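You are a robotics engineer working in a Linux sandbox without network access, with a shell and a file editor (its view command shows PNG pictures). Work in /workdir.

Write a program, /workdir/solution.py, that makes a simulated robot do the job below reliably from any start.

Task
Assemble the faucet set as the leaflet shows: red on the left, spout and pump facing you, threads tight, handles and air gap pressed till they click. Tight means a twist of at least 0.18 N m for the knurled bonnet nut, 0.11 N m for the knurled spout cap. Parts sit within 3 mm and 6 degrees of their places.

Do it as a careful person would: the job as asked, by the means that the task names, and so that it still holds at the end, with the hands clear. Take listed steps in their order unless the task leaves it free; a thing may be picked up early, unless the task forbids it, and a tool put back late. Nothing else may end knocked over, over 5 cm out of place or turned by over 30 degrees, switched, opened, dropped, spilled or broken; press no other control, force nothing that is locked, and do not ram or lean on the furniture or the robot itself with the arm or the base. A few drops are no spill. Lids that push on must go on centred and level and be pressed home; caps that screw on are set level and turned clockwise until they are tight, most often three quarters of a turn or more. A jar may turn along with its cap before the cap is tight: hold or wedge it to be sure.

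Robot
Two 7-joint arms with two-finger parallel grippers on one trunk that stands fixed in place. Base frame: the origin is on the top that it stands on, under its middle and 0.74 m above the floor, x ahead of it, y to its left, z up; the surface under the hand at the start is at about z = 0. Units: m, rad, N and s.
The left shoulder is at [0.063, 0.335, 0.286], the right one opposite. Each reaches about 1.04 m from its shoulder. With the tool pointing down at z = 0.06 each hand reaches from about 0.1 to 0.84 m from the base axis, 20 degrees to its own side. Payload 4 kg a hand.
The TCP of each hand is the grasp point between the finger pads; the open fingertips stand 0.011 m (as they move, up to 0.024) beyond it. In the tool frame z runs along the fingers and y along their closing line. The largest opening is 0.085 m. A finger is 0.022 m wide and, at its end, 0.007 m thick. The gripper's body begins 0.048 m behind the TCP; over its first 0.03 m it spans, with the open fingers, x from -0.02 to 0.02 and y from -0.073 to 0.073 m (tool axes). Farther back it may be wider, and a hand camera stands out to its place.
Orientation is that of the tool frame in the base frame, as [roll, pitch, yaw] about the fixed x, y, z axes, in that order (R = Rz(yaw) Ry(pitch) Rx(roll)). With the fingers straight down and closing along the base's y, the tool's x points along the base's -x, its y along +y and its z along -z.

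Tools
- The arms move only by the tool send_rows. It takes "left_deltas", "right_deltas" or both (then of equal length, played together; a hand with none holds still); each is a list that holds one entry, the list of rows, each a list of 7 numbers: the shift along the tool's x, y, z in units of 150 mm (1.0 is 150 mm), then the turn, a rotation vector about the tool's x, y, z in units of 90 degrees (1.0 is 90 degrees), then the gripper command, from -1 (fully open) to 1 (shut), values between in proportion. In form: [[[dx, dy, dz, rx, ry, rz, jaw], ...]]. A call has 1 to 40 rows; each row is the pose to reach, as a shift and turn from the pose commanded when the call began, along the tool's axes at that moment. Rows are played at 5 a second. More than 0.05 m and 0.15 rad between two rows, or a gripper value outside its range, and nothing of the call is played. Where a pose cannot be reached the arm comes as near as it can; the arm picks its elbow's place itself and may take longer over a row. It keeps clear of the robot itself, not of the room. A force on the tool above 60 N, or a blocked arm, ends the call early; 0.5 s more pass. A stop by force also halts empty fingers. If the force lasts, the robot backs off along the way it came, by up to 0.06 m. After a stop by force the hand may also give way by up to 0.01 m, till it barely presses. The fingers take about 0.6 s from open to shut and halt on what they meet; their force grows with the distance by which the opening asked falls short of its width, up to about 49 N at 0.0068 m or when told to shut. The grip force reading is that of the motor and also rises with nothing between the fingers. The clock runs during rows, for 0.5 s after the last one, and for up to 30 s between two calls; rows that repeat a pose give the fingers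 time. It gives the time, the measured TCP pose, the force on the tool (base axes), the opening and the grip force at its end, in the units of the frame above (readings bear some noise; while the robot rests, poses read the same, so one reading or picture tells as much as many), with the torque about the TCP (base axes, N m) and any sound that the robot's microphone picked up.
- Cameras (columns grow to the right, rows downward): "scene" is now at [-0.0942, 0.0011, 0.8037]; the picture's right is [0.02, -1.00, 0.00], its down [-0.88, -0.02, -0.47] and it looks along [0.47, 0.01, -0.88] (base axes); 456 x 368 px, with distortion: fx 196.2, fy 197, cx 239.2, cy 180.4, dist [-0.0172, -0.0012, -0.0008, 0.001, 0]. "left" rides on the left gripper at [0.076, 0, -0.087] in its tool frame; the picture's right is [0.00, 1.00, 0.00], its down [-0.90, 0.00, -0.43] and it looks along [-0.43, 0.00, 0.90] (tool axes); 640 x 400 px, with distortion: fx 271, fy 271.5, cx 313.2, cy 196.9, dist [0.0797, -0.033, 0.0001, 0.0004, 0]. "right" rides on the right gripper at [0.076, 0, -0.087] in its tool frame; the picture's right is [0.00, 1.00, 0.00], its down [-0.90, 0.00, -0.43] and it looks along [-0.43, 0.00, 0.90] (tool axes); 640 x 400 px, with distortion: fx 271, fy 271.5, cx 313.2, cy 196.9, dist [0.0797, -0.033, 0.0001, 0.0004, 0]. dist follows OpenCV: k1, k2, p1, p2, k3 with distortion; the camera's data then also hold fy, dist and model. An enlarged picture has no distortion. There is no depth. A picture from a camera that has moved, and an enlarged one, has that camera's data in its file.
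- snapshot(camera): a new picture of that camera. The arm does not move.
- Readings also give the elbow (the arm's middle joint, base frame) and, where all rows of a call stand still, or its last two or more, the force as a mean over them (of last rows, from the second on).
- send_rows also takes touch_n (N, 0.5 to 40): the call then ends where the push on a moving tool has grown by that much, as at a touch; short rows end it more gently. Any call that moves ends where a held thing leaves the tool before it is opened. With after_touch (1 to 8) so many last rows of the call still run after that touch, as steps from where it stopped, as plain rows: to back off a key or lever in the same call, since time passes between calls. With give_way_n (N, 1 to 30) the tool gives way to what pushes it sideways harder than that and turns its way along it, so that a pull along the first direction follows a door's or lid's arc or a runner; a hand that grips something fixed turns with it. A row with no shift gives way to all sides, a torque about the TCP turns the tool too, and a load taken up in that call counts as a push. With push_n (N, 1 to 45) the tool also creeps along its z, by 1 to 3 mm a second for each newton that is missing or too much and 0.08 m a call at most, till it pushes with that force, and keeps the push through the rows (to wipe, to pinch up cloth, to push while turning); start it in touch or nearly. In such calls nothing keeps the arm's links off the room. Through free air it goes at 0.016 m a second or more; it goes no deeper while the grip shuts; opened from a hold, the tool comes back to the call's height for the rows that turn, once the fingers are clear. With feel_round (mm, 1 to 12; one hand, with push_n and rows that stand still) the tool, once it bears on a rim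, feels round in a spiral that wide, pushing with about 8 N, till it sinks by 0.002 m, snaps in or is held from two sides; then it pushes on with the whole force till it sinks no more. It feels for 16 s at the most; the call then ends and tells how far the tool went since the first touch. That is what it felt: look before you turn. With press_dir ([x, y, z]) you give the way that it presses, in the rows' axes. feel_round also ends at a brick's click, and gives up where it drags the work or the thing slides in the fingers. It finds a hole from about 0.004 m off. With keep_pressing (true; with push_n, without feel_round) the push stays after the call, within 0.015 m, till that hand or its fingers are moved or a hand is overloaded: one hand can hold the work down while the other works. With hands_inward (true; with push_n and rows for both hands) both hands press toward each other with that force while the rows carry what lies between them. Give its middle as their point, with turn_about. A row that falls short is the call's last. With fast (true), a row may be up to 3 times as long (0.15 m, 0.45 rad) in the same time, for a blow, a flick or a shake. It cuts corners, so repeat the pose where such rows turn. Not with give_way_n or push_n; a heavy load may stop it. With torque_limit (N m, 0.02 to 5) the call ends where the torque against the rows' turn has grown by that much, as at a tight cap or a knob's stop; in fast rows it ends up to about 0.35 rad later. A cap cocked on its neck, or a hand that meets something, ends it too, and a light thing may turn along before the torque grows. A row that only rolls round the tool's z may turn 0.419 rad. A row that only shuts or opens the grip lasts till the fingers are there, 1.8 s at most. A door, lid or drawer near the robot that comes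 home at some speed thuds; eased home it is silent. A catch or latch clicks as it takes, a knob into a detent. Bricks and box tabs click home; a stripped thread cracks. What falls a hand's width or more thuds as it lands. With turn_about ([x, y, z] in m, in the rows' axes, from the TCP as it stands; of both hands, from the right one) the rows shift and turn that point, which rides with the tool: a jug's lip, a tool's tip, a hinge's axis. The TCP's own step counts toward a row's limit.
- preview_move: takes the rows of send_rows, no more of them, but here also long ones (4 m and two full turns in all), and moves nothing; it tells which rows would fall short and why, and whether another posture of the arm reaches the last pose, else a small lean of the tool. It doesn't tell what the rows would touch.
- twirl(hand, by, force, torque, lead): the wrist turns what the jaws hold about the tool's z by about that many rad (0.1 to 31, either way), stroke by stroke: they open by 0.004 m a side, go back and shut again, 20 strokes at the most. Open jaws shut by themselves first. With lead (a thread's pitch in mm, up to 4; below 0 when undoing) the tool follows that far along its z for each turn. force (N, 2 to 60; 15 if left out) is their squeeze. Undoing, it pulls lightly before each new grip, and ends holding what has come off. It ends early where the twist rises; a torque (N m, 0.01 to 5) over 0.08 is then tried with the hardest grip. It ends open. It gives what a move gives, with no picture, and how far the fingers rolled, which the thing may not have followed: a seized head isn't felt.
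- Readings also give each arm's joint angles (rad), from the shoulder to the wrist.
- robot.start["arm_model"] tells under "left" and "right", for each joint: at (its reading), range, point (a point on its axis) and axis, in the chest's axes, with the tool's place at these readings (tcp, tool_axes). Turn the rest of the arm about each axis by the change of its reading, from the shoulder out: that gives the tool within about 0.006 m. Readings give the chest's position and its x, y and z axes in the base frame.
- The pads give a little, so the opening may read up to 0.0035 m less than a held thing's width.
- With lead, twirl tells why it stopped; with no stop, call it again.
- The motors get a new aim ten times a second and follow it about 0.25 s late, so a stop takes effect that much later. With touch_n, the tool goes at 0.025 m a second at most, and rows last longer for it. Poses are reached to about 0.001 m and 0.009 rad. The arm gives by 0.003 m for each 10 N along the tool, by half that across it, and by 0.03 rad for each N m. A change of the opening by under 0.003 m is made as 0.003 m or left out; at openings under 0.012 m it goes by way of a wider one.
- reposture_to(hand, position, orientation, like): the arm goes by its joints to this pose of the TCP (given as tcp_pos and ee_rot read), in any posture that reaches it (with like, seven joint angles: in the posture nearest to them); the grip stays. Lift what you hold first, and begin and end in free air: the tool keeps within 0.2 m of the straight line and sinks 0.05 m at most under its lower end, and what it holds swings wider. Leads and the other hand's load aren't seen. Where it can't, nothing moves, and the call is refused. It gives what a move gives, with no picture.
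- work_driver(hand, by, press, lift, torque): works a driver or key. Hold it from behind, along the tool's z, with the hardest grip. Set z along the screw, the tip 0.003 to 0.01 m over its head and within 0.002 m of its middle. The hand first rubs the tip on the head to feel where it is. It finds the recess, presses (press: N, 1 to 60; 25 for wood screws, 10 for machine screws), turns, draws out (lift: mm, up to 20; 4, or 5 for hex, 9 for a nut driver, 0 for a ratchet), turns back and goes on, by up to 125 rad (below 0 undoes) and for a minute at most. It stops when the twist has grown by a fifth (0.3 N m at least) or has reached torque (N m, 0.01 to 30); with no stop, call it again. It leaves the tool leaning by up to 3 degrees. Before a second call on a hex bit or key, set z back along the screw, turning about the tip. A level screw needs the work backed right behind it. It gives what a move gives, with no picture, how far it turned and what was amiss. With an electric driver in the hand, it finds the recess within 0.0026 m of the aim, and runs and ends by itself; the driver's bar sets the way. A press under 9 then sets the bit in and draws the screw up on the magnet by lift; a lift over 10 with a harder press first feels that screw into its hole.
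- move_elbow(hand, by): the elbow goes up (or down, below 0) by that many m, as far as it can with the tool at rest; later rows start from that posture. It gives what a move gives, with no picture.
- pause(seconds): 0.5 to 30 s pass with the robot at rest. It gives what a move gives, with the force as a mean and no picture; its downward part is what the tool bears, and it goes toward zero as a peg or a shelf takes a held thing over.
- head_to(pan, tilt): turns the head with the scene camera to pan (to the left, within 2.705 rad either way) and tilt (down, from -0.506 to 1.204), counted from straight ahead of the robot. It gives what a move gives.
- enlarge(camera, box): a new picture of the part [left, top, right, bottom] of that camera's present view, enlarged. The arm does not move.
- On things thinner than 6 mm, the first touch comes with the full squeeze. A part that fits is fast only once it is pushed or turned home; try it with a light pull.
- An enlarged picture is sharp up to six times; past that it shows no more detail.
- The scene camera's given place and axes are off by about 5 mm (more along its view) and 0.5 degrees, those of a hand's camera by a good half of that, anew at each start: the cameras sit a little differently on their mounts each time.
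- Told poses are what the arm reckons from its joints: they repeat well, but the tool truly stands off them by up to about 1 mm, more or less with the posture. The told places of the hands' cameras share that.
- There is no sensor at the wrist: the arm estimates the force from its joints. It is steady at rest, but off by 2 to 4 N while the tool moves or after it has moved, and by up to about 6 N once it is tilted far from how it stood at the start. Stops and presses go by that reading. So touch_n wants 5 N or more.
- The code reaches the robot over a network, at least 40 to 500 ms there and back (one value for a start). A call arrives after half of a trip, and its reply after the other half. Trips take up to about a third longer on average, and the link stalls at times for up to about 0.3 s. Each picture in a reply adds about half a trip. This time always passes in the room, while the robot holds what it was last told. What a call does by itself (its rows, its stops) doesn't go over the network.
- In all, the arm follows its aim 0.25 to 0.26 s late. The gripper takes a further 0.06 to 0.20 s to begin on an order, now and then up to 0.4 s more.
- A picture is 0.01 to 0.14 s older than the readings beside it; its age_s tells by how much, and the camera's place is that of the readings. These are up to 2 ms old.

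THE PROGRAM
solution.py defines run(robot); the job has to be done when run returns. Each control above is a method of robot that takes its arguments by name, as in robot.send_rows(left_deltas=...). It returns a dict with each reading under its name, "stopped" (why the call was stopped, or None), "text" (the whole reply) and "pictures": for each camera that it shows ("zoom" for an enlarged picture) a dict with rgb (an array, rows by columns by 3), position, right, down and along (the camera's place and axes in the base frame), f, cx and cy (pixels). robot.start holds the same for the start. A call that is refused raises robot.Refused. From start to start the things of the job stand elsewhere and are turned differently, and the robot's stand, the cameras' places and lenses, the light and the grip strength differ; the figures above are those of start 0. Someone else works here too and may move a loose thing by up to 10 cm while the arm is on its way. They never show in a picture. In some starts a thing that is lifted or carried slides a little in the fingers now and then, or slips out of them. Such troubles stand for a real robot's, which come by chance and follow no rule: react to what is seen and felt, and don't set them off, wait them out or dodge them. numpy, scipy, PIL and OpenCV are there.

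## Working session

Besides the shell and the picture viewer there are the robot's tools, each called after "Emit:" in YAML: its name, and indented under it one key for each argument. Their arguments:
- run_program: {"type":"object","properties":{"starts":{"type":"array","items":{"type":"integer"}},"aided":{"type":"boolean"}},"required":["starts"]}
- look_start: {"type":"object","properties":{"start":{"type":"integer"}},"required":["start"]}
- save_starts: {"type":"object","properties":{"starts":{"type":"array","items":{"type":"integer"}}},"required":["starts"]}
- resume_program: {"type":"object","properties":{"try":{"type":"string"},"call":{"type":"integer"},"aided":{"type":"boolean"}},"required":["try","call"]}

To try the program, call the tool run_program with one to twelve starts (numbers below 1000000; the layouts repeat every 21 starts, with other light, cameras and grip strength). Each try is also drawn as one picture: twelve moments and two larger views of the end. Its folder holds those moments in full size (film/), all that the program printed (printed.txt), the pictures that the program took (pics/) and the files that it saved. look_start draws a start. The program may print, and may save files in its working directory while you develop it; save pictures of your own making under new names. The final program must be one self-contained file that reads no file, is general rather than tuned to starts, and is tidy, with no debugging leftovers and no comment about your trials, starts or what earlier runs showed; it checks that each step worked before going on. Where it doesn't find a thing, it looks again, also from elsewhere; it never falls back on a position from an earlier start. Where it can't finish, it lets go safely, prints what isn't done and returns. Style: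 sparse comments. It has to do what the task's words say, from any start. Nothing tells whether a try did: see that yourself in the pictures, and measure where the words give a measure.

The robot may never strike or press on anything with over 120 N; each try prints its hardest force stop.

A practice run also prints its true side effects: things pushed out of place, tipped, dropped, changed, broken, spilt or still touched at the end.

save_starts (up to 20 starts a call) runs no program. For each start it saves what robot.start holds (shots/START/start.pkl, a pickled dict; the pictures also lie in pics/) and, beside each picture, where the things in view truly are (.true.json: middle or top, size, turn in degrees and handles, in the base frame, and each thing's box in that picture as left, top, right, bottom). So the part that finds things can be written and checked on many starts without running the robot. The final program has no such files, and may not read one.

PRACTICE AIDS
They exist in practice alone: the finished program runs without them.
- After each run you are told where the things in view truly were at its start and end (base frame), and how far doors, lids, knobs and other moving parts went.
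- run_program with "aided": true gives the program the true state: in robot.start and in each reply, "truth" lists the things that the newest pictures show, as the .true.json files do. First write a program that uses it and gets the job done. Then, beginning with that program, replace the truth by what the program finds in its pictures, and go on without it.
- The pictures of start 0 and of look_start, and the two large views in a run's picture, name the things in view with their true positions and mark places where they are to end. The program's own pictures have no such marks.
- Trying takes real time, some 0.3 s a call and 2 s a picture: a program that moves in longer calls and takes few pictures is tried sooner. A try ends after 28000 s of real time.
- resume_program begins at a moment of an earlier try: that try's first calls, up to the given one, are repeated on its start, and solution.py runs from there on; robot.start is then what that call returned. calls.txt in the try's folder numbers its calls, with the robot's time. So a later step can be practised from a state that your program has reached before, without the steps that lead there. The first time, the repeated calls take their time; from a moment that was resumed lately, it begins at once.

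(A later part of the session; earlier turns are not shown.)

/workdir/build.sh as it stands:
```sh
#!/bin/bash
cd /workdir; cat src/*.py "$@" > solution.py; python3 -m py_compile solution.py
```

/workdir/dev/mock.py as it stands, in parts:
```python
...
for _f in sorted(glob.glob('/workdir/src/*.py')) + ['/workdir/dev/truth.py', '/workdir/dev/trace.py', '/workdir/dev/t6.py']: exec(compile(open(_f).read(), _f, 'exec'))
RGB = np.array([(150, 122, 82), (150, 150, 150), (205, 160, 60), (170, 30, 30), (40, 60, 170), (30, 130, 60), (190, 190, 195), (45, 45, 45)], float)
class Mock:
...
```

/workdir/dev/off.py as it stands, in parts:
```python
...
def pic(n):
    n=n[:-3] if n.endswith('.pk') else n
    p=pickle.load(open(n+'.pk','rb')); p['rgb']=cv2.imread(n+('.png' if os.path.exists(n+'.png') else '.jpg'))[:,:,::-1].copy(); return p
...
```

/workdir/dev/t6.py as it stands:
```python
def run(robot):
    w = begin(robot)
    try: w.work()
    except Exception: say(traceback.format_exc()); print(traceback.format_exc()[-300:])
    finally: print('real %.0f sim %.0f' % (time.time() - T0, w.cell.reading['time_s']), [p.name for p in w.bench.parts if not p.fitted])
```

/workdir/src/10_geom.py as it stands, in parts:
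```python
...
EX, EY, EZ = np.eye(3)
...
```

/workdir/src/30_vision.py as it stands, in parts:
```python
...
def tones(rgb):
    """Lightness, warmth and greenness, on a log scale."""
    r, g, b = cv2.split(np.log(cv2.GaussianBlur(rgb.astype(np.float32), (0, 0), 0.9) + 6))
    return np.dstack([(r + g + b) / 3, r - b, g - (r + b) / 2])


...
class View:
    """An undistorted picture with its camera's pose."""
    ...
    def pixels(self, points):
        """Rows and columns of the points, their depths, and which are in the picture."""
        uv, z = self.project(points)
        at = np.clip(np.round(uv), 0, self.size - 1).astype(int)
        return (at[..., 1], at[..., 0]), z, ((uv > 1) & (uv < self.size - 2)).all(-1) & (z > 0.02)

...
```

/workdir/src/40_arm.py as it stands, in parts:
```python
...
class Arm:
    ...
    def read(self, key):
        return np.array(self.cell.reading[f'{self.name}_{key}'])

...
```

```bash
cd /workdir && sed -i 's/(205, 160, 60)/(215, 160, 35)/' dev/mock.py && (OMP_NUM_THREADS=1 timeout 550 python3 dev/mock.py 0 2>&1 | tail -12); grep -E '!!!!|review' tmp/mock/log.txt | cut -c1-200 | tail; ./build.sh dev/truth.py dev/trace.py dev/t6.py
```

```text
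deck plate: it does not sit right
spout: it does not sit right
spout: there is no way to take it
spout: there is no way to take it
spout: there is no way to take it
spout: there is no way to take it
spout: there is no way to take it
Not done, since it gave up on the spout: spout, spout cap, hot handle, cold handle, air gap cap, pump collar, air gap cover, soap pump, last look
real 76 sim 409 ['spout', 'spout cap', 'hot handle', 'cold handle', 'air gap cap', 'pump collar', 'air gap cover', 'soap pump']
true off [('spout', np.float64(102.0)), ('spout cap', np.float64(535.0)), ('hot handle', np.float64(164.0)), ('cold handle', np.float64(312.0)), ('air gap cap', np.float64(476.0)), ('pump collar', np.float64(231.0)), ('air gap cover', np.float64(381.0)), ('soap pump', np.float64(122.0))]
!!!!! 130 deck plate it does not sit right
!!!!! 270 spout it does not sit right
!!!!! 298 spout there is no way to take it
!!!!! 324 spout there is no way to take it
!!!!! 350 spout there is no way to take it
!!!!! 376 spout there is no way to take it
!!!!! 402 spout there is no way to take it
```

Emit:
run_program:
  starts: [27,35,37,31,38,30,23,39,29,28,24,21]
  aided: true

```text
start 27: the program ran to its end; ended at 531 s after 266 calls; force stops 0; side effects: none; picture: runs/013_start27/film.png
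truly, at the start (base frame, m): hot cartridge middle [0.29, 0.447, 0.032], turned 19.0 degrees; cold cartridge middle [0.457, -0.101, 0.032], turned 113.0 degrees; deck plate middle [0.456, 0.103, 0.01], turned -88.0 degrees; swivel spout middle [0.436, -0.335, 0.056], turned -90.0 degrees; soap pump collar middle [0.202, 0.206, 0.018], turned 27.0 degrees; soap pump middle [0.505, 0.487, 0.009], turned 64.0 degrees; knurled bonnet nut middle [0.197, 0.282, 0.009], turned -115.0 degrees; hot faucet handle middle [0.472, 0.317, 0.034], turned 90.0 degrees; knurled bonnet nut middle [0.275, -0.405, 0.009], turned -114.0 degrees; cold faucet handle middle [0.435, -0.218, 0.034], turned 106.0 degrees; knurled spout cap middle [0.178, -0.391, 0.012], turned -168.0 degrees; air gap cap middle [0.396, 0.555, 0.009], turned -21.0 degrees; air gap cover middle [0.239, -0.289, 0.023], turned 123.0 degrees; leaflet middle [0.607, -0.004, 0.133], turned -91.0 degrees
truly, at the end (base frame, m): hot cartridge middle [0.366, 0.15, 0.126], turned -41.0 degrees; cold cartridge middle [0.366, -0.05, 0.126], turned -51.0 degrees; deck plate middle [0.456, 0.103, 0.01], turned -88.0 degrees; swivel spout middle [0.436, -0.335, 0.056], turned -90.0 degrees; soap pump collar middle [0.202, 0.206, 0.018], turned 27.0 degrees; soap pump middle [0.505, 0.487, 0.009], turned 64.0 degrees; knurled bonnet nut middle [0.197, 0.282, 0.009], turned -115.0 degrees; hot faucet handle middle [0.472, 0.317, 0.034], turned 90.0 degrees; knurled bonnet nut middle [0.275, -0.405, 0.009], turned -114.0 degrees; cold faucet handle middle [0.435, -0.218, 0.034], turned 106.0 degrees; knurled spout cap middle [0.178, -0.391, 0.012], turned -168.0 degrees; air gap cap middle [0.396, 0.555, 0.009], turned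 -21.0 degrees; air gap cover middle [0.239, -0.289, 0.023], turned 123.0 degrees
deck plate: there is no way to take it
deck plate: there is no way to take it
deck plate: there is no way to take it
deck plate: there is no way to take it
deck plate: there is no way to take it
deck plate: there is no way to take it
Not done, since it gave up on the deck plate: deck plate, hot bonnet nut, cold bonnet nut, spout, spout cap, hot handle, cold handle, air gap cap, pump collar, air gap cover, soap pump, last look
real 497 sim 531 ['deck plate', 'hot bonnet nut', 'cold bonnet nut', 'spout', 'spout cap', 'hot handle', 'cold handle', 'air gap cap', 'pump collar', 'air gap cover', 'soap pump']

start 35: the program ran to its end; ended at 619 s after 369 calls; force stops 0; side effects: none; picture: runs/013_start35/film.png
truly, at the start (base frame, m): cold cartridge middle [0.328, -0.341, 0.032], turned 170.0 degrees; deck plate middle [0.121, 0.107, 0.01], turned -98.0 degrees; swivel spout middle [0.386, -0.185, 0.056], turned -90.0 degrees; soap pump collar middle [0.497, 0.613, 0.018], turned -54.0 degrees; soap pump middle [0.463, 0.516, 0.009], turned 92.0 degrees; knurled bonnet nut middle [0.285, 0.679, 0.009], turned 72.0 degrees; hot faucet handle middle [0.43, 0.411, 0.034], turned 127.0 degrees; knurled bonnet nut middle [0.24, -0.356, 0.009], turned 135.0 degrees; cold faucet handle middle [0.43, -0.058, 0.034], turned -26.0 degrees; knurled spout cap middle [0.153, -0.103, 0.012], turned 145.0 degrees; air gap cap middle [0.152, 0.339, 0.009], turned -169.0 degrees; air gap cover middle [0.613, -0.047, 0.023], turned 3.0 degrees; leaflet middle [0.603, 0.22, 0.133], turned -92.0 degrees; pocket screw box middle [0.45, 0.76, 0.038], turned 5.0 degrees
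truly, at the end (base frame, m): 
deck plate: it cannot be put there as it sits in the fingers
hot bonnet nut: it slipped out of the fingers
hot bonnet nut: there is no way to take it
hot bonnet nut: there is no way to take it
hot bonnet nut: there is no way to take it
hot bonnet nut: there is no way to take it
hot bonnet nut: there is no way to take it
Not done, since it gave up on the hot bonnet nut: hot bonnet nut, cold bonnet nut, spout, spout cap, hot handle, cold handle, air gap cap, pump collar, air gap cover, soap pump, last look
real 603 sim 619 ['hot bonnet nut', 'cold bonnet nut', 'spout', 'spout cap', 'hot handle', 'cold handle', 'air gap cap', 'pump collar', 'air gap cover', 'soap pump']

start 37: the program ran to its end; ended at 1277 s after 568 calls; force stops 0; side effects: fc pump is still touched; picture: runs/013_start37/film.png
truly, at the start (base frame, m): hot cartridge middle [0.319, 0.462, 0.032], turned -55.0 degrees; cold cartridge middle [0.102, -0.191, 0.032], turned -18.0 degrees; deck plate middle [0.209, 0.066, 0.01], turned -102.0 degrees; swivel spout middle [0.436, -0.285, 0.056], turned -90.0 degrees; soap pump collar middle [0.251, 0.491, 0.018], turned 86.0 degrees; soap pump middle [0.494, 0.456, 0.009], turned -54.0 degrees; knurled bonnet nut middle [0.219, 0.361, 0.009], turned -70.0 degrees; hot faucet handle middle [0.464, 0.259, 0.034], turned 13.0 degrees; knurled bonnet nut middle [0.256, -0.425, 0.009], turned -142.0 degrees; cold faucet handle middle [0.461, -0.144, 0.034], turned 10.0 degrees; knurled spout cap middle [0.376, -0.175, 0.012], turned -101.0 degrees; air gap cap middle [0.326, 0.574, 0.009], turned 69.0 degrees; air gap cover middle [0.242, -0.35, 0.023], turned 7.0 degrees; leaflet middle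 [0.662, 0.059, 0.133], turned -79.0 degrees
truly, at the end (base frame, m): hot cartridge middle [0.365, 0.2, 0.126], turned -110.0 degrees; deck plate middle [0.366, 0.099, 0.094], turned -90.0 degrees; swivel spout middle [0.283, 0.102, 0.151], turned -91.0 degrees; soap pump collar middle [0.364, 0.278, 0.084], turned 114.0 degrees; soap pump middle [0.209, 0.661, 0.395], turned -73.0 degrees; knurled bonnet nut middle [0.365, 0.0, 0.12], turned 31.0 degrees; hot faucet handle middle [0.365, 0.2, 0.139], turned -91.0 degrees; cold faucet handle middle [0.365, 0.0, 0.139], turned -90.0 degrees; knurled spout cap middle [0.365, 0.1, 0.181], turned -123.0 degrees; air gap cap middle [0.365, -0.078, 0.115], turned 10.0 degrees; air gap cover middle [0.365, -0.078, 0.111], turned 98.0 degrees
air gap cover: it slipped out of the fingers
air gap cover: it slipped out of the fingers
soap pump: it cannot be made out in the fingers
soap pump: it cannot be made out in the fingers
soap pump: it cannot be made out in the fingers
soap pump: it cannot be made out in the fingers
soap pump: it cannot be made out in the fingers
soap pump: it cannot be made out in the fingers
Not done, since it gave up on the soap pump: soap pump, last look
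real 1140 sim 1277 ['soap pump']

start 31: the program ran to its end; ended at 1523 s after 732 calls; force stops 0; side effects: none; picture: runs/013_start31/film.png
truly, at the start (base frame, m): hot cartridge middle [0.225, 0.331, 0.032], turned 32.0 degrees; cold cartridge middle [0.221, -0.34, 0.032], turned -45.0 degrees; deck plate middle [0.23, -0.04, 0.01], turned 51.0 degrees; swivel spout middle [0.436, -0.385, 0.056], turned -90.0 degrees; soap pump collar middle [0.355, 0.502, 0.018], turned -10.0 degrees; soap pump middle [0.479, 0.538, 0.009], turned -90.0 degrees; knurled bonnet nut middle [0.097, 0.16, 0.009], turned 136.0 degrees; hot faucet handle middle [0.587, 0.313, 0.034], turned -121.0 degrees; knurled bonnet nut middle [0.225, -0.262, 0.009], turned 122.0 degrees; cold faucet handle middle [0.446, -0.263, 0.034], turned -176.0 degrees; knurled spout cap middle [0.59, -0.28, 0.012], turned 60.0 degrees; air gap cap middle [0.609, 0.464, 0.009], turned -51.0 degrees; air gap cover middle [0.358, -0.522, 0.023], turned 89.0 degrees
truly, at the end (base frame, m): hot cartridge middle [0.365, 0.1, 0.126], turned -73.0 degrees; cold cartridge middle [0.365, -0.1, 0.126], turned -88.0 degrees; deck plate middle [0.366, -0.001, 0.094], turned 90.0 degrees; swivel spout middle [0.283, -0.001, 0.151], turned -89.0 degrees; soap pump collar middle [0.366, 0.177, 0.084], turned -100.0 degrees; soap pump middle [0.479, 0.538, 0.009], turned -90.0 degrees; hot faucet handle middle [0.365, 0.1, 0.139], turned 90.0 degrees; knurled bonnet nut middle [0.365, 0.1, 0.12], turned -61.0 degrees; cold faucet handle middle [0.365, -0.1, 0.139], turned -180.0 degrees; knurled spout cap middle [0.365, 0.0, 0.181], turned -146.0 degrees; air gap cap middle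 [0.365, -0.178, 0.115], turned 99.0 degrees; air gap cover middle [0.365, -0.178, 0.111], turned -76.0 degrees
air gap cover: it does not sit right
soap pump: there is no way to take it
soap pump: there is no way to take it
soap pump: there is no way to take it
soap pump: there is no way to take it
soap pump: there is no way to take it
soap pump: there is no way to take it
Not done, since it gave up on the soap pump: soap pump, last look
real 1373 sim 1523 ['soap pump']

start 38: the program ran to its end; ended at 1514 s after 610 calls; force stops 0; side effects: none; picture: runs/013_start38/film.png
truly, at the start (base frame, m): hot cartridge middle [0.509, 0.3, 0.032], turned -9.0 degrees; cold cartridge middle [0.409, -0.257, 0.032], turned -13.0 degrees; deck plate middle [0.166, -0.143, 0.01], turned -136.0 degrees; swivel spout middle [0.386, -0.435, 0.056], turned -90.0 degrees; soap pump collar middle [0.137, 0.053, 0.018], turned -102.0 degrees; soap pump middle [0.463, 0.361, 0.009], turned 108.0 degrees; knurled bonnet nut middle [0.403, -0.014, 0.009], turned 47.0 degrees; hot faucet handle middle [0.523, 0.197, 0.034], turned -111.0 degrees; knurled bonnet nut middle [0.46, -0.167, 0.009], turned -8.0 degrees; cold faucet handle middle [0.423, -0.337, 0.034], turned -115.0 degrees; knurled spout cap middle [0.163, -0.456, 0.012], turned -93.0 degrees; air gap cap middle [0.343, 0.213, 0.009], turned -14.0 degrees; air gap cover middle [0.317, -0.553, 0.023], turned 134.0 degrees; leaflet middle [0.622, -0.111, 0.133], turned -98.0 degrees
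truly, at the end (base frame, m): hot cartridge middle [0.316, 0.05, 0.126], turned 37.0 degrees; cold cartridge middle [0.315, -0.15, 0.126], turned 78.0 degrees; deck plate middle [0.316, -0.051, 0.094], turned -90.0 degrees; swivel spout middle [0.233, -0.05, 0.151], turned -90.0 degrees; soap pump collar middle [0.315, 0.129, 0.084], turned -71.0 degrees; soap pump middle [0.285, 0.129, 0.082], turned -89.0 degrees; knurled bonnet nut middle [0.315, -0.15, 0.12], turned 133.0 degrees; hot faucet handle middle [0.316, 0.05, 0.139], turned 89.0 degrees; knurled bonnet nut middle [0.315, 0.05, 0.12], turned 34.0 degrees; cold faucet handle middle [0.315, -0.15, 0.139], turned -90.0 degrees; knurled spout cap middle [0.315, -0.05, 0.181], turned 79.0 degrees; air gap cap middle [0.315, -0.228, 0.115], turned -48.0 degrees; air gap cover middle [0.315, -0.228, 0.111], turned 87.0 degrees
deck plate: it cannot be put there as it sits in the fingers
air gap cap: it slipped out of the fingers
real 1304 sim 1514 []

start 30: the program ran to its end; ended at 842 s after 396 calls; force stops 0; side effects: none; picture: runs/013_start30/film.png
truly, at the start (base frame, m): hot cartridge middle [0.494, 0.261, 0.032], turned -22.0 degrees; cold cartridge middle [0.472, -0.18, 0.032], turned -178.0 degrees; deck plate middle [0.139, 0.085, 0.01], turned -65.0 degrees; swivel spout middle [0.436, -0.335, 0.056], turned -90.0 degrees; soap pump collar middle [0.401, 0.403, 0.02], turned -20.0 degrees; soap pump middle [0.512, 0.489, 0.009], turned 153.0 degrees; hot faucet handle middle [0.405, 0.317, 0.034], turned -91.0 degrees; knurled bonnet nut middle [0.238, -0.16, 0.009], turned 162.0 degrees; cold faucet handle middle [0.495, -0.25, 0.034], turned -92.0 degrees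; knurled spout cap middle [0.487, -0.112, 0.012], turned -118.0 degrees; air gap cap middle [0.164, 0.395, 0.009], turned 0.0 degrees; air gap cover middle [0.23, -0.293, 0.023], turned 142.0 degrees; leaflet middle [0.672, 0.024, 0.133], turned -98.0 degrees
truly, at the end (base frame, m): hot cartridge middle [0.365, 0.151, 0.126], turned -86.0 degrees; cold cartridge middle [0.365, -0.05, 0.126], turned -117.0 degrees; deck plate middle [0.366, 0.051, 0.094], turned -90.0 degrees; swivel spout middle [0.283, 0.052, 0.151], turned -92.0 degrees; soap pump collar middle [0.401, 0.403, 0.02], turned -20.0 degrees; soap pump middle [0.512, 0.489, 0.009], turned 153.0 degrees; knurled bonnet nut middle [0.365, 0.15, 0.12], turned 163.0 degrees; hot faucet handle middle [0.405, 0.317, 0.034], turned -91.0 degrees; knurled bonnet nut middle [0.365, -0.05, 0.12], turned -20.0 degrees; cold faucet handle middle [0.495, -0.25, 0.034], turned -92.0 degrees; knurled spout cap middle [0.487, -0.154, 0.012], turned 103.0 degrees; air gap cap middle [0.164, 0.395, 0.009], turned 0.0 degrees; air gap cover middle [0.23, -0.293, 0.023], turned 142.0 degrees
spout cap: it slipped out of the fingers
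spout cap: it slipped out of the fingers
spout cap: there is no way to take it
spout cap: there is no way to take it
spout cap: there is no way to take it
spout cap: there is no way to take it
Not done, since it gave up on the spout cap: spout cap, hot handle, cold handle, air gap cap, pump collar, air gap cover, soap pump, last look
real 779 sim 842 ['spout cap', 'hot handle', 'cold handle', 'air gap cap', 'pump collar', 'air gap cover', 'soap pump']

start 23: the program ran to its end; ended at 1353 s after 549 calls; force stops 0; side effects: none; picture: runs/013_start23/film.png
truly, at the start (base frame, m): hot cartridge middle [0.261, 0.059, 0.032], turned 86.0 degrees; cold cartridge middle [0.491, -0.577, 0.032], turned -38.0 degrees; deck plate middle [0.224, -0.105, 0.01], turned -81.0 degrees; swivel spout middle [0.436, -0.485, 0.056], turned -90.0 degrees; soap pump collar middle [0.212, 0.268, 0.018], turned -80.0 degrees; soap pump middle [0.475, 0.292, 0.009], turned 126.0 degrees; knurled bonnet nut middle [0.372, 0.47, 0.009], turned -79.0 degrees; hot faucet handle middle [0.473, 0.174, 0.034], turned 159.0 degrees; knurled bonnet nut middle [0.112, -0.216, 0.009], turned -10.0 degrees; cold faucet handle middle [0.492, -0.354, 0.034], turned -1.0 degrees; knurled spout cap middle [0.389, -0.6, 0.012], turned -74.0 degrees; air gap cap middle [0.422, 0.356, 0.009], turned 38.0 degrees; air gap cover middle [0.191, -0.335, 0.023], turned 20.0 degrees; leaflet middle [0.673, -0.196, 0.133], turned -98.0 degrees
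truly, at the end (base frame, m): hot cartridge middle [0.365, 0.0, 0.126], turned 6.0 degrees; cold cartridge middle [0.365, -0.2, 0.126], turned -52.0 degrees; deck plate middle [0.366, -0.1, 0.094], turned -91.0 degrees; swivel spout middle [0.282, -0.099, 0.151], turned -91.0 degrees; soap pump collar middle [0.212, 0.268, 0.018], turned -80.0 degrees; soap pump middle [0.475, 0.292, 0.009], turned 126.0 degrees; knurled bonnet nut middle [0.365, 0.0, 0.12], turned 80.0 degrees; hot faucet handle middle [0.473, 0.174, 0.034], turned 159.0 degrees; knurled bonnet nut middle [0.365, -0.2, 0.12], turned -47.0 degrees; cold faucet handle middle [0.492, -0.354, 0.034], turned -1.0 degrees; knurled spout cap middle [0.389, -0.6, 0.012], turned -74.0 degrees; air gap cap middle [0.422, 0.356, 0.009], turned 38.0 degrees; air gap cover middle [0.191, -0.335, 0.023], turned 20.0 degrees
deck plate: it cannot be put there as it sits in the fingers
spout: it slipped out of the fingers
spout cap: there is no way to take it
spout cap: there is no way to take it
spout cap: there is no way to take it
spout cap: there is no way to take it
spout cap: there is no way to take it
spout cap: there is no way to take it
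Not done, since it gave up on the spout cap: spout cap, hot handle, cold handle, air gap cap, pump collar, air gap cover, soap pump, last look
real 1120 sim 1352 ['spout cap', 'hot handle', 'cold handle', 'air gap cap', 'pump collar', 'air gap cover', 'soap pump']

start 39: the program ran to its end; ended at 1599 s after 610 calls; force stops 0; side effects: fc pump is still touched; picture: runs/013_start39/film.png
truly, at the start (base frame, m): hot cartridge middle [0.149, 0.615, 0.032], turned -132.0 degrees; cold cartridge middle [0.203, -0.134, 0.032], turned 135.0 degrees; deck plate middle [0.111, 0.028, 0.01], turned 80.0 degrees; swivel spout middle [0.386, -0.185, 0.056], turned -90.0 degrees; soap pump collar middle [0.53, 0.497, 0.018], turned 177.0 degrees; soap pump middle [0.444, 0.67, 0.009], turned -6.0 degrees; knurled bonnet nut middle [0.162, 0.453, 0.009], turned 125.0 degrees; hot faucet handle middle [0.381, 0.482, 0.034], turned -51.0 degrees; knurled bonnet nut middle [0.591, -0.167, 0.009], turned -92.0 degrees; cold faucet handle middle [0.467, -0.096, 0.034], turned -61.0 degrees; knurled spout cap middle [0.374, -0.251, 0.012], turned -177.0 degrees; air gap cap middle [0.558, 0.561, 0.009], turned 152.0 degrees; air gap cover middle [0.203, -0.038, 0.023], turned 171.0 degrees; leaflet middle [0.558, 0.188, 0.133], turned -105.0 degrees
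truly, at the end (base frame, m): hot cartridge middle [0.315, 0.3, 0.126], turned 128.0 degrees; cold cartridge middle [0.315, 0.1, 0.126], turned -99.0 degrees; deck plate middle [0.316, 0.2, 0.094], turned 89.0 degrees; swivel spout middle [0.233, 0.2, 0.151], turned -90.0 degrees; soap pump collar middle [0.315, 0.379, 0.084], turned -152.0 degrees; soap pump middle [0.194, 0.58, 0.398], turned 125.0 degrees; knurled bonnet nut middle [0.315, 0.1, 0.12], turned -128.0 degrees; hot faucet handle middle [0.315, 0.3, 0.139], turned 90.0 degrees; knurled bonnet nut middle [0.315, 0.3, 0.12], turned -144.0 degrees; cold faucet handle middle [0.315, 0.1, 0.139], turned -90.0 degrees; knurled spout cap middle [0.315, 0.2, 0.181], turned 126.0 degrees; air gap cap middle [0.315, 0.022, 0.115], turned -148.0 degrees; air gap cover middle [0.315, 0.022, 0.111], turned 37.0 degrees
cold cartridge: it slipped out of the fingers
cold cartridge: it slipped out of the fingers
cold cartridge: the arm did not get there
soap pump: it cannot be put there as it sits in the fingers
soap pump: it cannot be put there as it sits in the fingers
soap pump: it cannot be put there as it sits in the fingers
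soap pump: it cannot be put there as it sits in the fingers
soap pump: it cannot be put there as it sits in the fingers
soap pump: it cannot be put there as it sits in the fingers
Not done, since it gave up on the soap pump: soap pump, last look
real 1359 sim 1599 ['soap pump']

start 29: the program ran to its end; ended at 937 s after 471 calls; force stops 0; side effects: none; picture: runs/013_start29/film.png
truly, at the start (base frame, m): hot cartridge middle [0.159, 0.214, 0.032], turned -177.0 degrees; cold cartridge middle [0.556, -0.067, 0.032], turned -49.0 degrees; deck plate middle [0.192, 0.403, 0.01], turned 72.0 degrees; swivel spout middle [0.436, -0.185, 0.056], turned -90.0 degrees; soap pump collar middle [0.577, 0.557, 0.018], turned 85.0 degrees; soap pump middle [0.722, 0.71, 0.009], turned -78.0 degrees; knurled bonnet nut middle [0.301, 0.719, 0.009], turned -35.0 degrees; hot faucet handle middle [0.512, 0.472, 0.034], turned -52.0 degrees; knurled bonnet nut middle [0.501, 0.156, 0.009], turned 22.0 degrees; cold faucet handle middle [0.495, -0.09, 0.034], turned -90.0 degrees; knurled spout cap middle [0.453, 0.034, 0.012], turned -157.0 degrees; air gap cap middle [0.374, 0.489, 0.009], turned 115.0 degrees; air gap cover middle [0.232, -0.016, 0.023], turned 174.0 degrees; leaflet middle [0.639, 0.2, 0.133], turned -90.0 degrees
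truly, at the end (base frame, m): hot cartridge middle [0.365, 0.3, 0.126], turned -147.0 degrees; cold cartridge middle [0.365, 0.1, 0.126], turned 56.0 degrees; deck plate middle [0.366, 0.201, 0.094], turned -90.0 degrees; swivel spout middle [0.282, 0.201, 0.151], turned -90.0 degrees; soap pump collar middle [0.577, 0.557, 0.018], turned 85.0 degrees; soap pump middle [0.722, 0.71, 0.009], turned -78.0 degrees; knurled bonnet nut middle [0.365, 0.3, 0.12], turned 32.0 degrees; hot faucet handle middle [0.512, 0.472, 0.034], turned -52.0 degrees; knurled bonnet nut middle [0.365, 0.1, 0.12], turned 117.0 degrees; cold faucet handle middle [0.495, -0.09, 0.034], turned -90.0 degrees; knurled spout cap middle [0.252, -0.219, 0.012], turned 73.0 degrees; air gap cap middle [0.374, 0.489, 0.009], turned 115.0 degrees; air gap cover middle [0.232, -0.016, 0.023], turned 174.0 degrees
spout cap: it does not sit right
spout cap: it does not go on
spout cap: it slipped out of the fingers
spout cap: it cannot be put there as it sits in the fingers
spout cap: it cannot be put there as it sits in the fingers
spout cap: it cannot be put there as it sits in the fingers
Not done, since it gave up on the spout cap: spout cap, hot handle, cold handle, air gap cap, pump collar, air gap cover, soap pump, last look
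end: it slipped out of the fingers
real 879 sim 937 ['spout cap', 'hot handle', 'cold handle', 'air gap cap', 'pump collar', 'air gap cover', 'soap pump']

start 28: the program ran to its end; ended at 1584 s after 706 calls; force stops 0; side effects: fc pump is still touched; picture: runs/013_start28/film.png
truly, at the start (base frame, m): hot cartridge middle [0.184, 0.05, 0.032], turned -1.0 degrees; cold cartridge middle [0.476, -0.285, 0.032], turned 126.0 degrees; deck plate middle [0.182, -0.111, 0.01], turned -93.0 degrees; swivel spout middle [0.386, -0.435, 0.056], turned -90.0 degrees; soap pump collar middle [0.075, 0.214, 0.018], turned -45.0 degrees; soap pump middle [0.462, 0.389, 0.009], turned 158.0 degrees; knurled bonnet nut middle [0.22, 0.441, 0.009], turned 45.0 degrees; hot faucet handle middle [0.375, 0.25, 0.034], turned -123.0 degrees; knurled bonnet nut middle [0.372, -0.499, 0.009], turned 48.0 degrees; cold faucet handle middle [0.461, -0.207, 0.034], turned 37.0 degrees; knurled spout cap middle [0.422, -0.367, 0.012], turned -134.0 degrees; air gap cap middle [0.087, 0.042, 0.009], turned -144.0 degrees; air gap cover middle [0.566, -0.445, 0.023], turned -123.0 degrees; leaflet middle [0.628, -0.018, 0.133], turned -88.0 degrees
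truly, at the end (base frame, m): cold cartridge middle [0.315, -0.15, 0.126], turned 36.0 degrees; deck plate middle [0.316, -0.05, 0.094], turned -90.0 degrees; swivel spout middle [0.233, -0.051, 0.151], turned -89.0 degrees; soap pump collar middle [0.316, 0.129, 0.084], turned 89.0 degrees; soap pump middle [0.199, 0.653, 0.386], turned -130.0 degrees; hot faucet handle middle [0.316, 0.05, 0.139], turned -90.0 degrees; cold faucet handle middle [0.315, -0.15, 0.139], turned 0.0 degrees; knurled spout cap middle [0.315, -0.05, 0.181], turned -67.0 degrees; air gap cover middle [0.315, -0.228, 0.111], turned -139.0 degrees
deck plate: the arm did not get there
pump collar: it cannot be put there as it sits in the fingers
soap pump: the fingers did not get it
soap pump: it does not go on
soap pump: it cannot be put there as it sits in the fingers
soap pump: it cannot be put there as it sits in the fingers
soap pump: it cannot be put there as it sits in the fingers
soap pump: it cannot be put there as it sits in the fingers
Not done, since it gave up on the soap pump: soap pump, last look
real 1407 sim 1584 ['soap pump']

start 24: the program ran to its end; ended at 1616 s after 628 calls; force stops 0; side effects: none; picture: runs/013_start24/film.png
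truly, at the start (base frame, m): hot cartridge middle [0.222, 0.248, 0.032], turned -68.0 degrees; cold cartridge middle [0.221, -0.231, 0.032], turned 65.0 degrees; deck plate middle [0.224, 0.071, 0.01], turned -86.0 degrees; swivel spout middle [0.436, -0.335, 0.056], turned -90.0 degrees; soap pump middle [0.47, 0.435, 0.058], turned -90.0 degrees; knurled bonnet nut middle [0.273, 0.6, 0.009], turned -144.0 degrees; hot faucet handle middle [0.421, 0.339, 0.034], turned 54.0 degrees; knurled bonnet nut middle [0.464, 0.058, 0.009], turned -3.0 degrees; cold faucet handle middle [0.443, -0.197, 0.034], turned -109.0 degrees; knurled spout cap middle [0.069, -0.161, 0.012], turned -148.0 degrees; air gap cap middle [0.402, 0.574, 0.009], turned 11.0 degrees; air gap cover middle [0.165, -0.156, 0.023], turned 55.0 degrees; leaflet middle [0.685, 0.052, 0.133], turned -90.0 degrees
truly, at the end (base frame, m): deck plate middle [0.366, 0.051, 0.094], turned -90.0 degrees; swivel spout middle [0.283, 0.051, 0.151], turned -91.0 degrees; soap pump collar middle [0.185, 0.436, 0.018], turned -165.0 degrees; soap pump middle [0.47, 0.435, 0.058], turned -90.0 degrees; knurled bonnet nut middle [0.365, -0.05, 0.12], turned -96.0 degrees; hot faucet handle middle [0.365, 0.15, 0.139], turned -89.0 degrees; knurled bonnet nut middle [0.365, 0.15, 0.12], turned -100.0 degrees; cold faucet handle middle [0.365, -0.05, 0.139], turned -90.0 degrees; knurled spout cap middle [0.365, 0.05, 0.181], turned -127.0 degrees; air gap cap middle [0.641, 0.426, 0.009], turned -119.0 degrees; air gap cover middle [0.165, -0.156, 0.023], turned 55.0 degrees
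air gap cap: it slipped out of the fingers
air gap cap: it does not go on
air gap cap: it does not go on
air gap cap: it slipped out of the fingers
air gap cap: there is no way to take it
air gap cap: there is no way to take it
Not done, since it gave up on the air gap cap: air gap cap, pump collar, air gap cover, soap pump, last look
real 1424 sim 1616 ['air gap cap', 'pump collar', 'air gap cover', 'soap pump']

start 21: the program ran to its end; ended at 894 s after 381 calls; force stops 0; side effects: none; picture: runs/013_start21/film.png
truly, at the start (base frame, m): hot cartridge middle [0.541, 0.514, 0.032], turned 137.0 degrees; cold cartridge middle [0.184, -0.298, 0.032], turned -27.0 degrees; deck plate middle [0.13, -0.099, 0.01], turned -82.0 degrees; swivel spout middle [0.436, -0.335, 0.056], turned -90.0 degrees; soap pump collar middle [0.145, 0.205, 0.018], turned -131.0 degrees; soap pump middle [0.494, 0.234, 0.009], turned -170.0 degrees; knurled bonnet nut middle [0.257, 0.38, 0.009], turned -17.0 degrees; hot faucet handle middle [0.461, 0.232, 0.034], turned 53.0 degrees; knurled bonnet nut middle [0.477, -0.119, 0.009], turned -177.0 degrees; cold faucet handle middle [0.602, -0.223, 0.034], turned -175.0 degrees; knurled spout cap middle [0.629, -0.384, 0.012], turned 103.0 degrees; air gap cap middle [0.209, 0.309, 0.009], turned -9.0 degrees; air gap cover middle [0.336, -0.498, 0.023], turned 6.0 degrees; leaflet middle [0.65, 0.102, 0.133], turned -84.0 degrees
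truly, at the end (base frame, m): hot cartridge middle [0.366, 0.15, 0.126], turned -180.0 degrees; cold cartridge middle [0.184, -0.298, 0.032], turned -27.0 degrees; deck plate middle [0.13, -0.099, 0.01], turned -82.0 degrees; swivel spout middle [0.436, -0.335, 0.056], turned -90.0 degrees; soap pump collar middle [0.145, 0.205, 0.018], turned -131.0 degrees; soap pump middle [0.494, 0.234, 0.009], turned -170.0 degrees; knurled bonnet nut middle [0.257, 0.38, 0.009], turned -17.0 degrees; hot faucet handle middle [0.461, 0.232, 0.034], turned 53.0 degrees; knurled bonnet nut middle [0.477, -0.119, 0.009], turned -177.0 degrees; cold faucet handle middle [0.602, -0.223, 0.034], turned -175.0 degrees; knurled spout cap middle [0.629, -0.384, 0.012], turned 103.0 degrees; air gap cap middle [0.209, 0.309, 0.009], turned -9.0 degrees; air gap cover middle [0.336, -0.498, 0.023], turned 6.0 degrees
cold cartridge: the cold cartridge is nowhere to be seen
cold cartridge: the cold cartridge is nowhere to be seen
cold cartridge: the cold cartridge is nowhere to be seen
cold cartridge: the cold cartridge is nowhere to be seen
cold cartridge: the cold cartridge is nowhere to be seen
cold cartridge: the cold cartridge is nowhere to be seen
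Not done, since it gave up on the cold cartridge: cold cartridge, deck plate, hot bonnet nut, cold bonnet nut, spout, spout cap, hot handle, cold handle, air gap cap, pump collar, air gap cover, soap pump, last look
real 692 sim 894 ['cold cartridge', 'deck plate', 'hot bonnet nut', 'cold bonnet nut', 'spout', 'spout cap', 'hot handle', 'cold handle', 'air gap cap', 'pump collar', 'air gap cover', 'soap pump']
```

```bash
cd /workdir
for s in 27 21 31 23; do echo "--- $s"; grep -m1 ' survey ' runs/013_start$s/log.txt | cut -c1-620; done; grep -A14 -m1 '===== deck' runs/013_start27/log.txt | cut -c1-170
```

```text
--- 27
48 t128 survey hot cartridge [-2.3  1.6 -0.2] lean 0/0 | cold cartridge [-1.  -2.9 -0.2] lean 0/0 | deck plate [-1.6  1.6 -0.1] lean 0/0 | hot bonnet nut [-2.1  1.5 -0.1] lean 0/0 | cold bonnet nut [-0.6 -3.4 -0. ] lean 0/0 | spout [-0.4 -2.5 -0.5] lean 3/3 | spout cap [-0.2 -4.  -0. ] lean 0/0 | hot handle [-1.6  1.7 -0.2] lean 0/0 | cold handle [-0.5 -2.1 -0.2] lean 0/0 | air gap cap [-2.5  1.8 -0.1] lean 0/0 | pump collar [-2.4  1.2  0. ] lean 0/0 | air gap cover [-0.1 -3.   0.1] lean 0/0 | soap pump [-3.4  1.6 -0. ] lean 90/90
--- 21
49 t135 survey hot cartridge [-0.4  3.3 -0.2] lean 0/0 | cold cartridge MISSING | deck plate [-5.   2.6 -0. ] lean 0/0 | hot bonnet nut [-4.   2.1 -0. ] lean 0/0 | cold bonnet nut [-0.1  3.4  0. ] lean 0/0 | spout [-3.5  3.7 -0.4] lean 3/3 | spout cap [-6.4  3.5  0. ] lean 0/0 | hot handle [ 0.7  2.3 -0.2] lean 0/0 | cold handle [-5.2  3.1 -0.2] lean 0/0 | air gap cap [ 0.9  3.5 -0.1] lean 0/0 | pump collar [ 0.9  3.1 -0. ] lean 0/0 | air gap cover [-3.4  3.1 -0. ] lean 0/0 | soap pump [ 0.4  1.8 -0. ] lean 90/90
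--- 31
48 t119 survey hot cartridge [-2.  -0.3 -0.2] lean 0/0 | cold cartridge [-0.6 -5.  -0.2] lean 0/0 | deck plate [ 0.1 -3.  -0.1] lean 0/0 | hot bonnet nut [-1.  -4.7 -0. ] lean 0/0 | cold bonnet nut [-1.3  1.2  0. ] lean 0/0 | spout [-0.4 -2.4 -0.5] lean 3/3 | spout cap [-2.3 -2.6  0. ] lean 0/0 | hot handle [-2.6  0.2 -0.1] lean 0/0 | cold handle [-1.  -2.3 -0.2] lean 0/0 | air gap cap [-2.8 -1.1 -0.1] lean 0/0 | pump collar [-0.9 -0.1  0. ] lean 0/0 | air gap cover [ 1.2 -2.9 -0. ] lean 0/0 | soap pump [-2. -1.  0.] lean 90/90
--- 23
48 t124 survey hot cartridge [-1.5 -0.5 -0.2] lean 0/0 | cold cartridge [-0.4 -4.6 -0.2] lean 0/0 | deck plate [ 1.5 -2.   0.1] lean 0/0 | hot bonnet nut [-1.2  0.4 -0. ] lean 0/0 | cold bonnet nut [ 0.8 -3.7  0. ] lean 0/0 | spout [ 0.7 -4.4 -0.4] lean 3/3 | spout cap [-211.7  274.8    0.1] lean 0/0 | hot handle [-1.6 -0.9 -0.2] lean 0/0 | cold handle [ 0.1 -3.8 -0.2] lean 0/0 | air gap cap [-1.4  0.5 -0.1] lean 0/0 | pump collar [-1.1  0.2  0.1] lean 0/0 | air gap cover [ 1.  -5.5  0.1] lean 0/0 | soap pump [-0.4  0.5  0. ] lean 90/90
===== deck plate real 286
109 t259 confirm True like 0.68 1.00 1.00 err[ 0.3  1.2 -0.2] lean 0/0
113 t266 confirm True like 0.70 0.98 1.00 err[ 1.3 -0.4 -0.2] lean 0/0
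117 t274 confirm True like 0.70 1.00 1.00 err[-0.1  0.9 -0.1] lean 1/0
121 t282 confirm True like 0.70 0.98 1.00 err[ 1.2 -0.  -0.2] lean 1/0
125 t290 confirm True like 0.68 1.00 1.00 err[ 0.3  0.8 -0.1] lean 1/0
129 t297 confirm True like 0.69 0.98 1.00 err[ 1.2 -0.5 -0.1] lean 1/0
!!!!! 130 deck plate there is no way to take it
===== deck plate real 323
135 t308 confirm True like 0.68 1.00 1.00 err[ 0.2  0.4 -0.1] lean 1/0
139 t315 confirm True like 0.70 0.98 1.00 err[ 1.  -0.5  0. ] lean 1/0
143 t323 confirm True like 0.69 1.00 1.00 err[ 0.3  0.7 -0. ] lean 1/0
147 t331 confirm True like 0.69 0.98 1.00 err[ 1.2 -0.4  0. ] lean 1/0
151 t339 confirm True like 0.68 1.00 1.00 err[0.1 0.6 0. ] lean 1/0
155 t346 confirm True like 0.76 1.00 1.00 err[-1.4  0.4  0.1] lean 1/0
```

```bash
cd /workdir && grep -h -B1 -A1 'left the tool' runs/013_start*/log.txt | cut -c1-230 | head -60
```

```text
287 t758 reach_in miss [-0.2  0.1 -0.9]
    > 290 send_rows play line stopped in row 3 (right hand): the held thing left the tool; the commanded pose is now the measured one
!!!!! 290 spout it slipped out of the fingers
--
387 load w34.5 moved [-0.  1. -0.] [-0.3 -0.2 -0.1] b1.1 like 1.00 0.94 0.96 err[ 1.7  1.1 -0.3] lean 1/0
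    > 389 send_rows play line heard: thud | stopped in row 35 (left hand): the held thing left the tool; the commanded pose is now the measured one
!!!!! 389 air gap cap it slipped out of the fingers
--
566 load w34.1 moved [-1.3 -0.9 -2.2] [ 0.3 -0.3 -0. ] b2.3 like 0.89 1.00 0.97 err[-0.6  1.2  1.3] lean 1/179
    > 567 send_rows play line stopped in row 10 (left hand): the held thing left the tool; the commanded pose is now the measured one
572 t1508 seek air gap cap [642.4 425.4  17.8] err[ 1.4 -0.6 -0.1] lean 180/180
--
458 t912 reach_in miss [ 1.1  0.  -0.8]
    > 461 send_rows play line stopped in row 3 (left hand): the held thing left the tool; the commanded pose is now the measured one
!!!!! 461 spout cap it slipped out of the fingers
--
263 t640 reach_in miss [0.3 0.2 0.6]
    > 266 send_rows play line stopped in row 3 (left hand): the held thing left the tool; the commanded pose is now the measured one
!!!!! 266 spout cap it slipped out of the fingers
    > 267 send_rows play line stopped in row 1 (left hand): the held thing left the tool; the commanded pose is now the measured one
272 t652 seek spout cap [ 474.2 -169.5   23.9] err[-0.8 -0.5 -0.1] lean 180/180
--
215 load w40.5 moved [ 0.1  0.7 -0. ] [-0.2 -1.3 -0. ] b2.3 like 0.93 0.98 0.98 err[ 1.   0.2 -0.5] lean 1/1
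    > 217 send_rows play line heard: thud | stopped in row 23 (left hand): the held thing left the tool; the commanded pose is now the measured one
!!!!! 217 hot bonnet nut it slipped out of the fingers
--
481 t1107 reach_in miss [0.2 0.  0.1]
    > 484 send_rows play line stopped in row 3 (right hand): the held thing left the tool; the commanded pose is now the measured one
!!!!! 484 air gap cover it slipped out of the fingers
--
414 load w34.4 moved [ 0.3 -0.5  0.2] [ 0.1 -0.6 -0.1] b0.3 like 0.99 0.97 0.97 err[ 0.6 -0.4 -0.7] lean 1/0
    > 416 send_rows play line heard: thud | stopped in row 25 (left hand): the held thing left the tool; the commanded pose is now the measured one
!!!!! 416 air gap cap it slipped out of the fingers
--
90 t227 reach_in miss [-0.2  0.7 -0.1]
    > 93 send_rows play line stopped in row 3 (left hand): the held thing left the tool; the commanded pose is now the measured one
!!!!! 93 cold cartridge it slipped out of the fingers
--
111 load w19.6 moved [ 0.1 -0.5  0.1] [ 0.2 -0.2 -0.3] b2.5 like 0.99 0.97 0.96 err[ 1.3 -0.3  0.5] lean 82/82
    > 113 send_rows play line stopped in row 12 (left hand): the held thing left the tool; the commanded pose is now the measured one
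!!!!! 113 cold cartridge it slipped out of the fingers
```

```bash
cd /workdir && cat > tmp/v6.py <<'E'
exec(open('dev/off.py').read())
# tones on coloured parts in the survey views
want={'cold cartridge':(0.0294-.032,.0105),'hot cartridge':(0.0294-.032,.0105),'air gap cap':(.009,.009),'cold faucet handle':(.0337,.003),'hot faucet handle':(.0337,.003)}
R={k:[] for k in want}
for run in sorted(glob.glob('runs/013_*')):
    for f in sorted(glob.glob(run+'/v*_survey.pk')):
        p=pic(f); v=View(p,p['eye'],p['wood'])
        for t in p['truth'] or []:
            if t['name'] in want:
                dz,r=want[t['name']]; P=np.array(t['centre'])+EZ*dz; (y,x),z,ins=v.pixels(P[None]); k=int(.016*v.f/z[0])
                if not ins[0] or min(y[0],x[0])<k: continue
                tone=(v.tones[...,1:]-p['wood'])[y[0]-k:y[0]+k,x[0]-k:x[0]+k].reshape(-1,2)
                s=-tone[:,0] if 'cold' in t['name'] else -tone[:,1] if 'hot' in t['name'] else tone[:,1]
                n=int((.012 if 'cart' in t['name'] else .016 if 'gap' in t['name'] else .006)**2*3*(v.f/z[0])**2)
                R[t['name']].append((*np.median(tone[np.argsort(-s)[:n]],0),int(run.split('start')[1]),p['wood'][0]))
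for k,r in R.items():
    r=np.array(r); print(k)
    print('  ',' '.join('%d:(%.2f,%.2f)'%(s,*np.median(r[r[:,2]==s],0)[:2]) for s in np.unique(r[:,2])))
print({int(s):round(float(np.median(r[r[:,2]==s],0)[3]),2) for s in np.unique(r[:,2])})
E
python3 tmp/v6.py; grep -A5 -m1 '===== spout cap' runs/013_start23/log.txt | cut -c1-150
```

```text
cold cartridge
   21:(-0.68,-0.13) 23:(-0.99,-0.18) 24:(-0.84,-0.17) 27:(-0.86,-0.18) 28:(-1.09,-0.16) 29:(-0.96,-0.17) 30:(-0.88,-0.17) 31:(-0.81,-0.16) 35:(-0.79,-0.16) 37:(-1.14,-0.18) 38:(-0.97,-0.18) 39:(-0.89,-0.16)
hot cartridge
   21:(0.85,-0.42) 23:(0.25,-0.30) 24:(0.41,-0.33) 27:(0.30,-0.30) 28:(0.26,-0.30) 29:(0.13,-0.24) 30:(0.67,-0.42) 31:(0.29,-0.30) 35:(0.29,-0.30) 37:(0.40,-0.29) 38:(0.68,-0.43) 39:(0.44,-0.36)
air gap cap
   21:(-0.48,0.31) 23:(-0.56,0.39) 24:(-0.64,0.42) 27:(-0.60,0.44) 28:(-0.50,0.35) 29:(-0.53,0.36) 30:(-0.52,0.41) 31:(-0.60,0.43) 35:(-0.48,0.40) 37:(-0.62,0.41) 38:(-0.52,0.34) 39:(-0.55,0.40)
cold faucet handle
   21:(-0.27,-0.07) 23:(-1.32,-0.14) 24:(-1.23,-0.16) 27:(-1.19,-0.14) 28:(-1.36,-0.14) 29:(-1.28,-0.15) 30:(-1.09,-0.12) 31:(-1.21,-0.14) 35:(-1.26,-0.13) 37:(-1.33,-0.15) 38:(-1.20,-0.14) 39:(-1.27,-0.12)
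hot faucet handle
   21:(0.75,-0.52) 23:(0.61,-0.50) 24:(0.62,-0.50) 27:(0.63,-0.50) 28:(0.46,-0.43) 29:(0.78,-0.57) 30:(0.53,-0.45) 31:(0.65,-0.53) 35:(0.82,-0.54) 37:(0.63,-0.53) 38:(0.83,-0.61) 39:(0.59,-0.49)
{21: 0.38, 23: 0.45, 24: 0.5, 27: 0.56, 28: 0.48, 29: 0.46, 30: 0.42, 31: 0.45, 35: 0.46, 37: 0.43, 38: 0.4, 39: 0.35}
===== spout cap real 800
334 t848 confirm True like 0.59 0.70 0.19 / 0.83 1.00 0.07 / 0.40 1.00 0.95 err[-200.4  269.7    0.1] lean 1/0
338 t855 confirm False like 1.00 0.70 0.03 / 1.00 0.70 0.01 / 0.36 1.00 0.95 err[-200.4  269.7    0.1] lean 1/0
345 t864 seek spout cap [-8.1  2.1 23.9] err[-397.1  602.1   -0.1] lean 180/0
    > 349 reposture_to jump travel 
350 t884 confirm True like 0.57 0.99 1.00 / 0.48 1.00 1.00 / 0.47 0.99 1.00 err[-395.5  593.6   -0.8] lean 176/0
```

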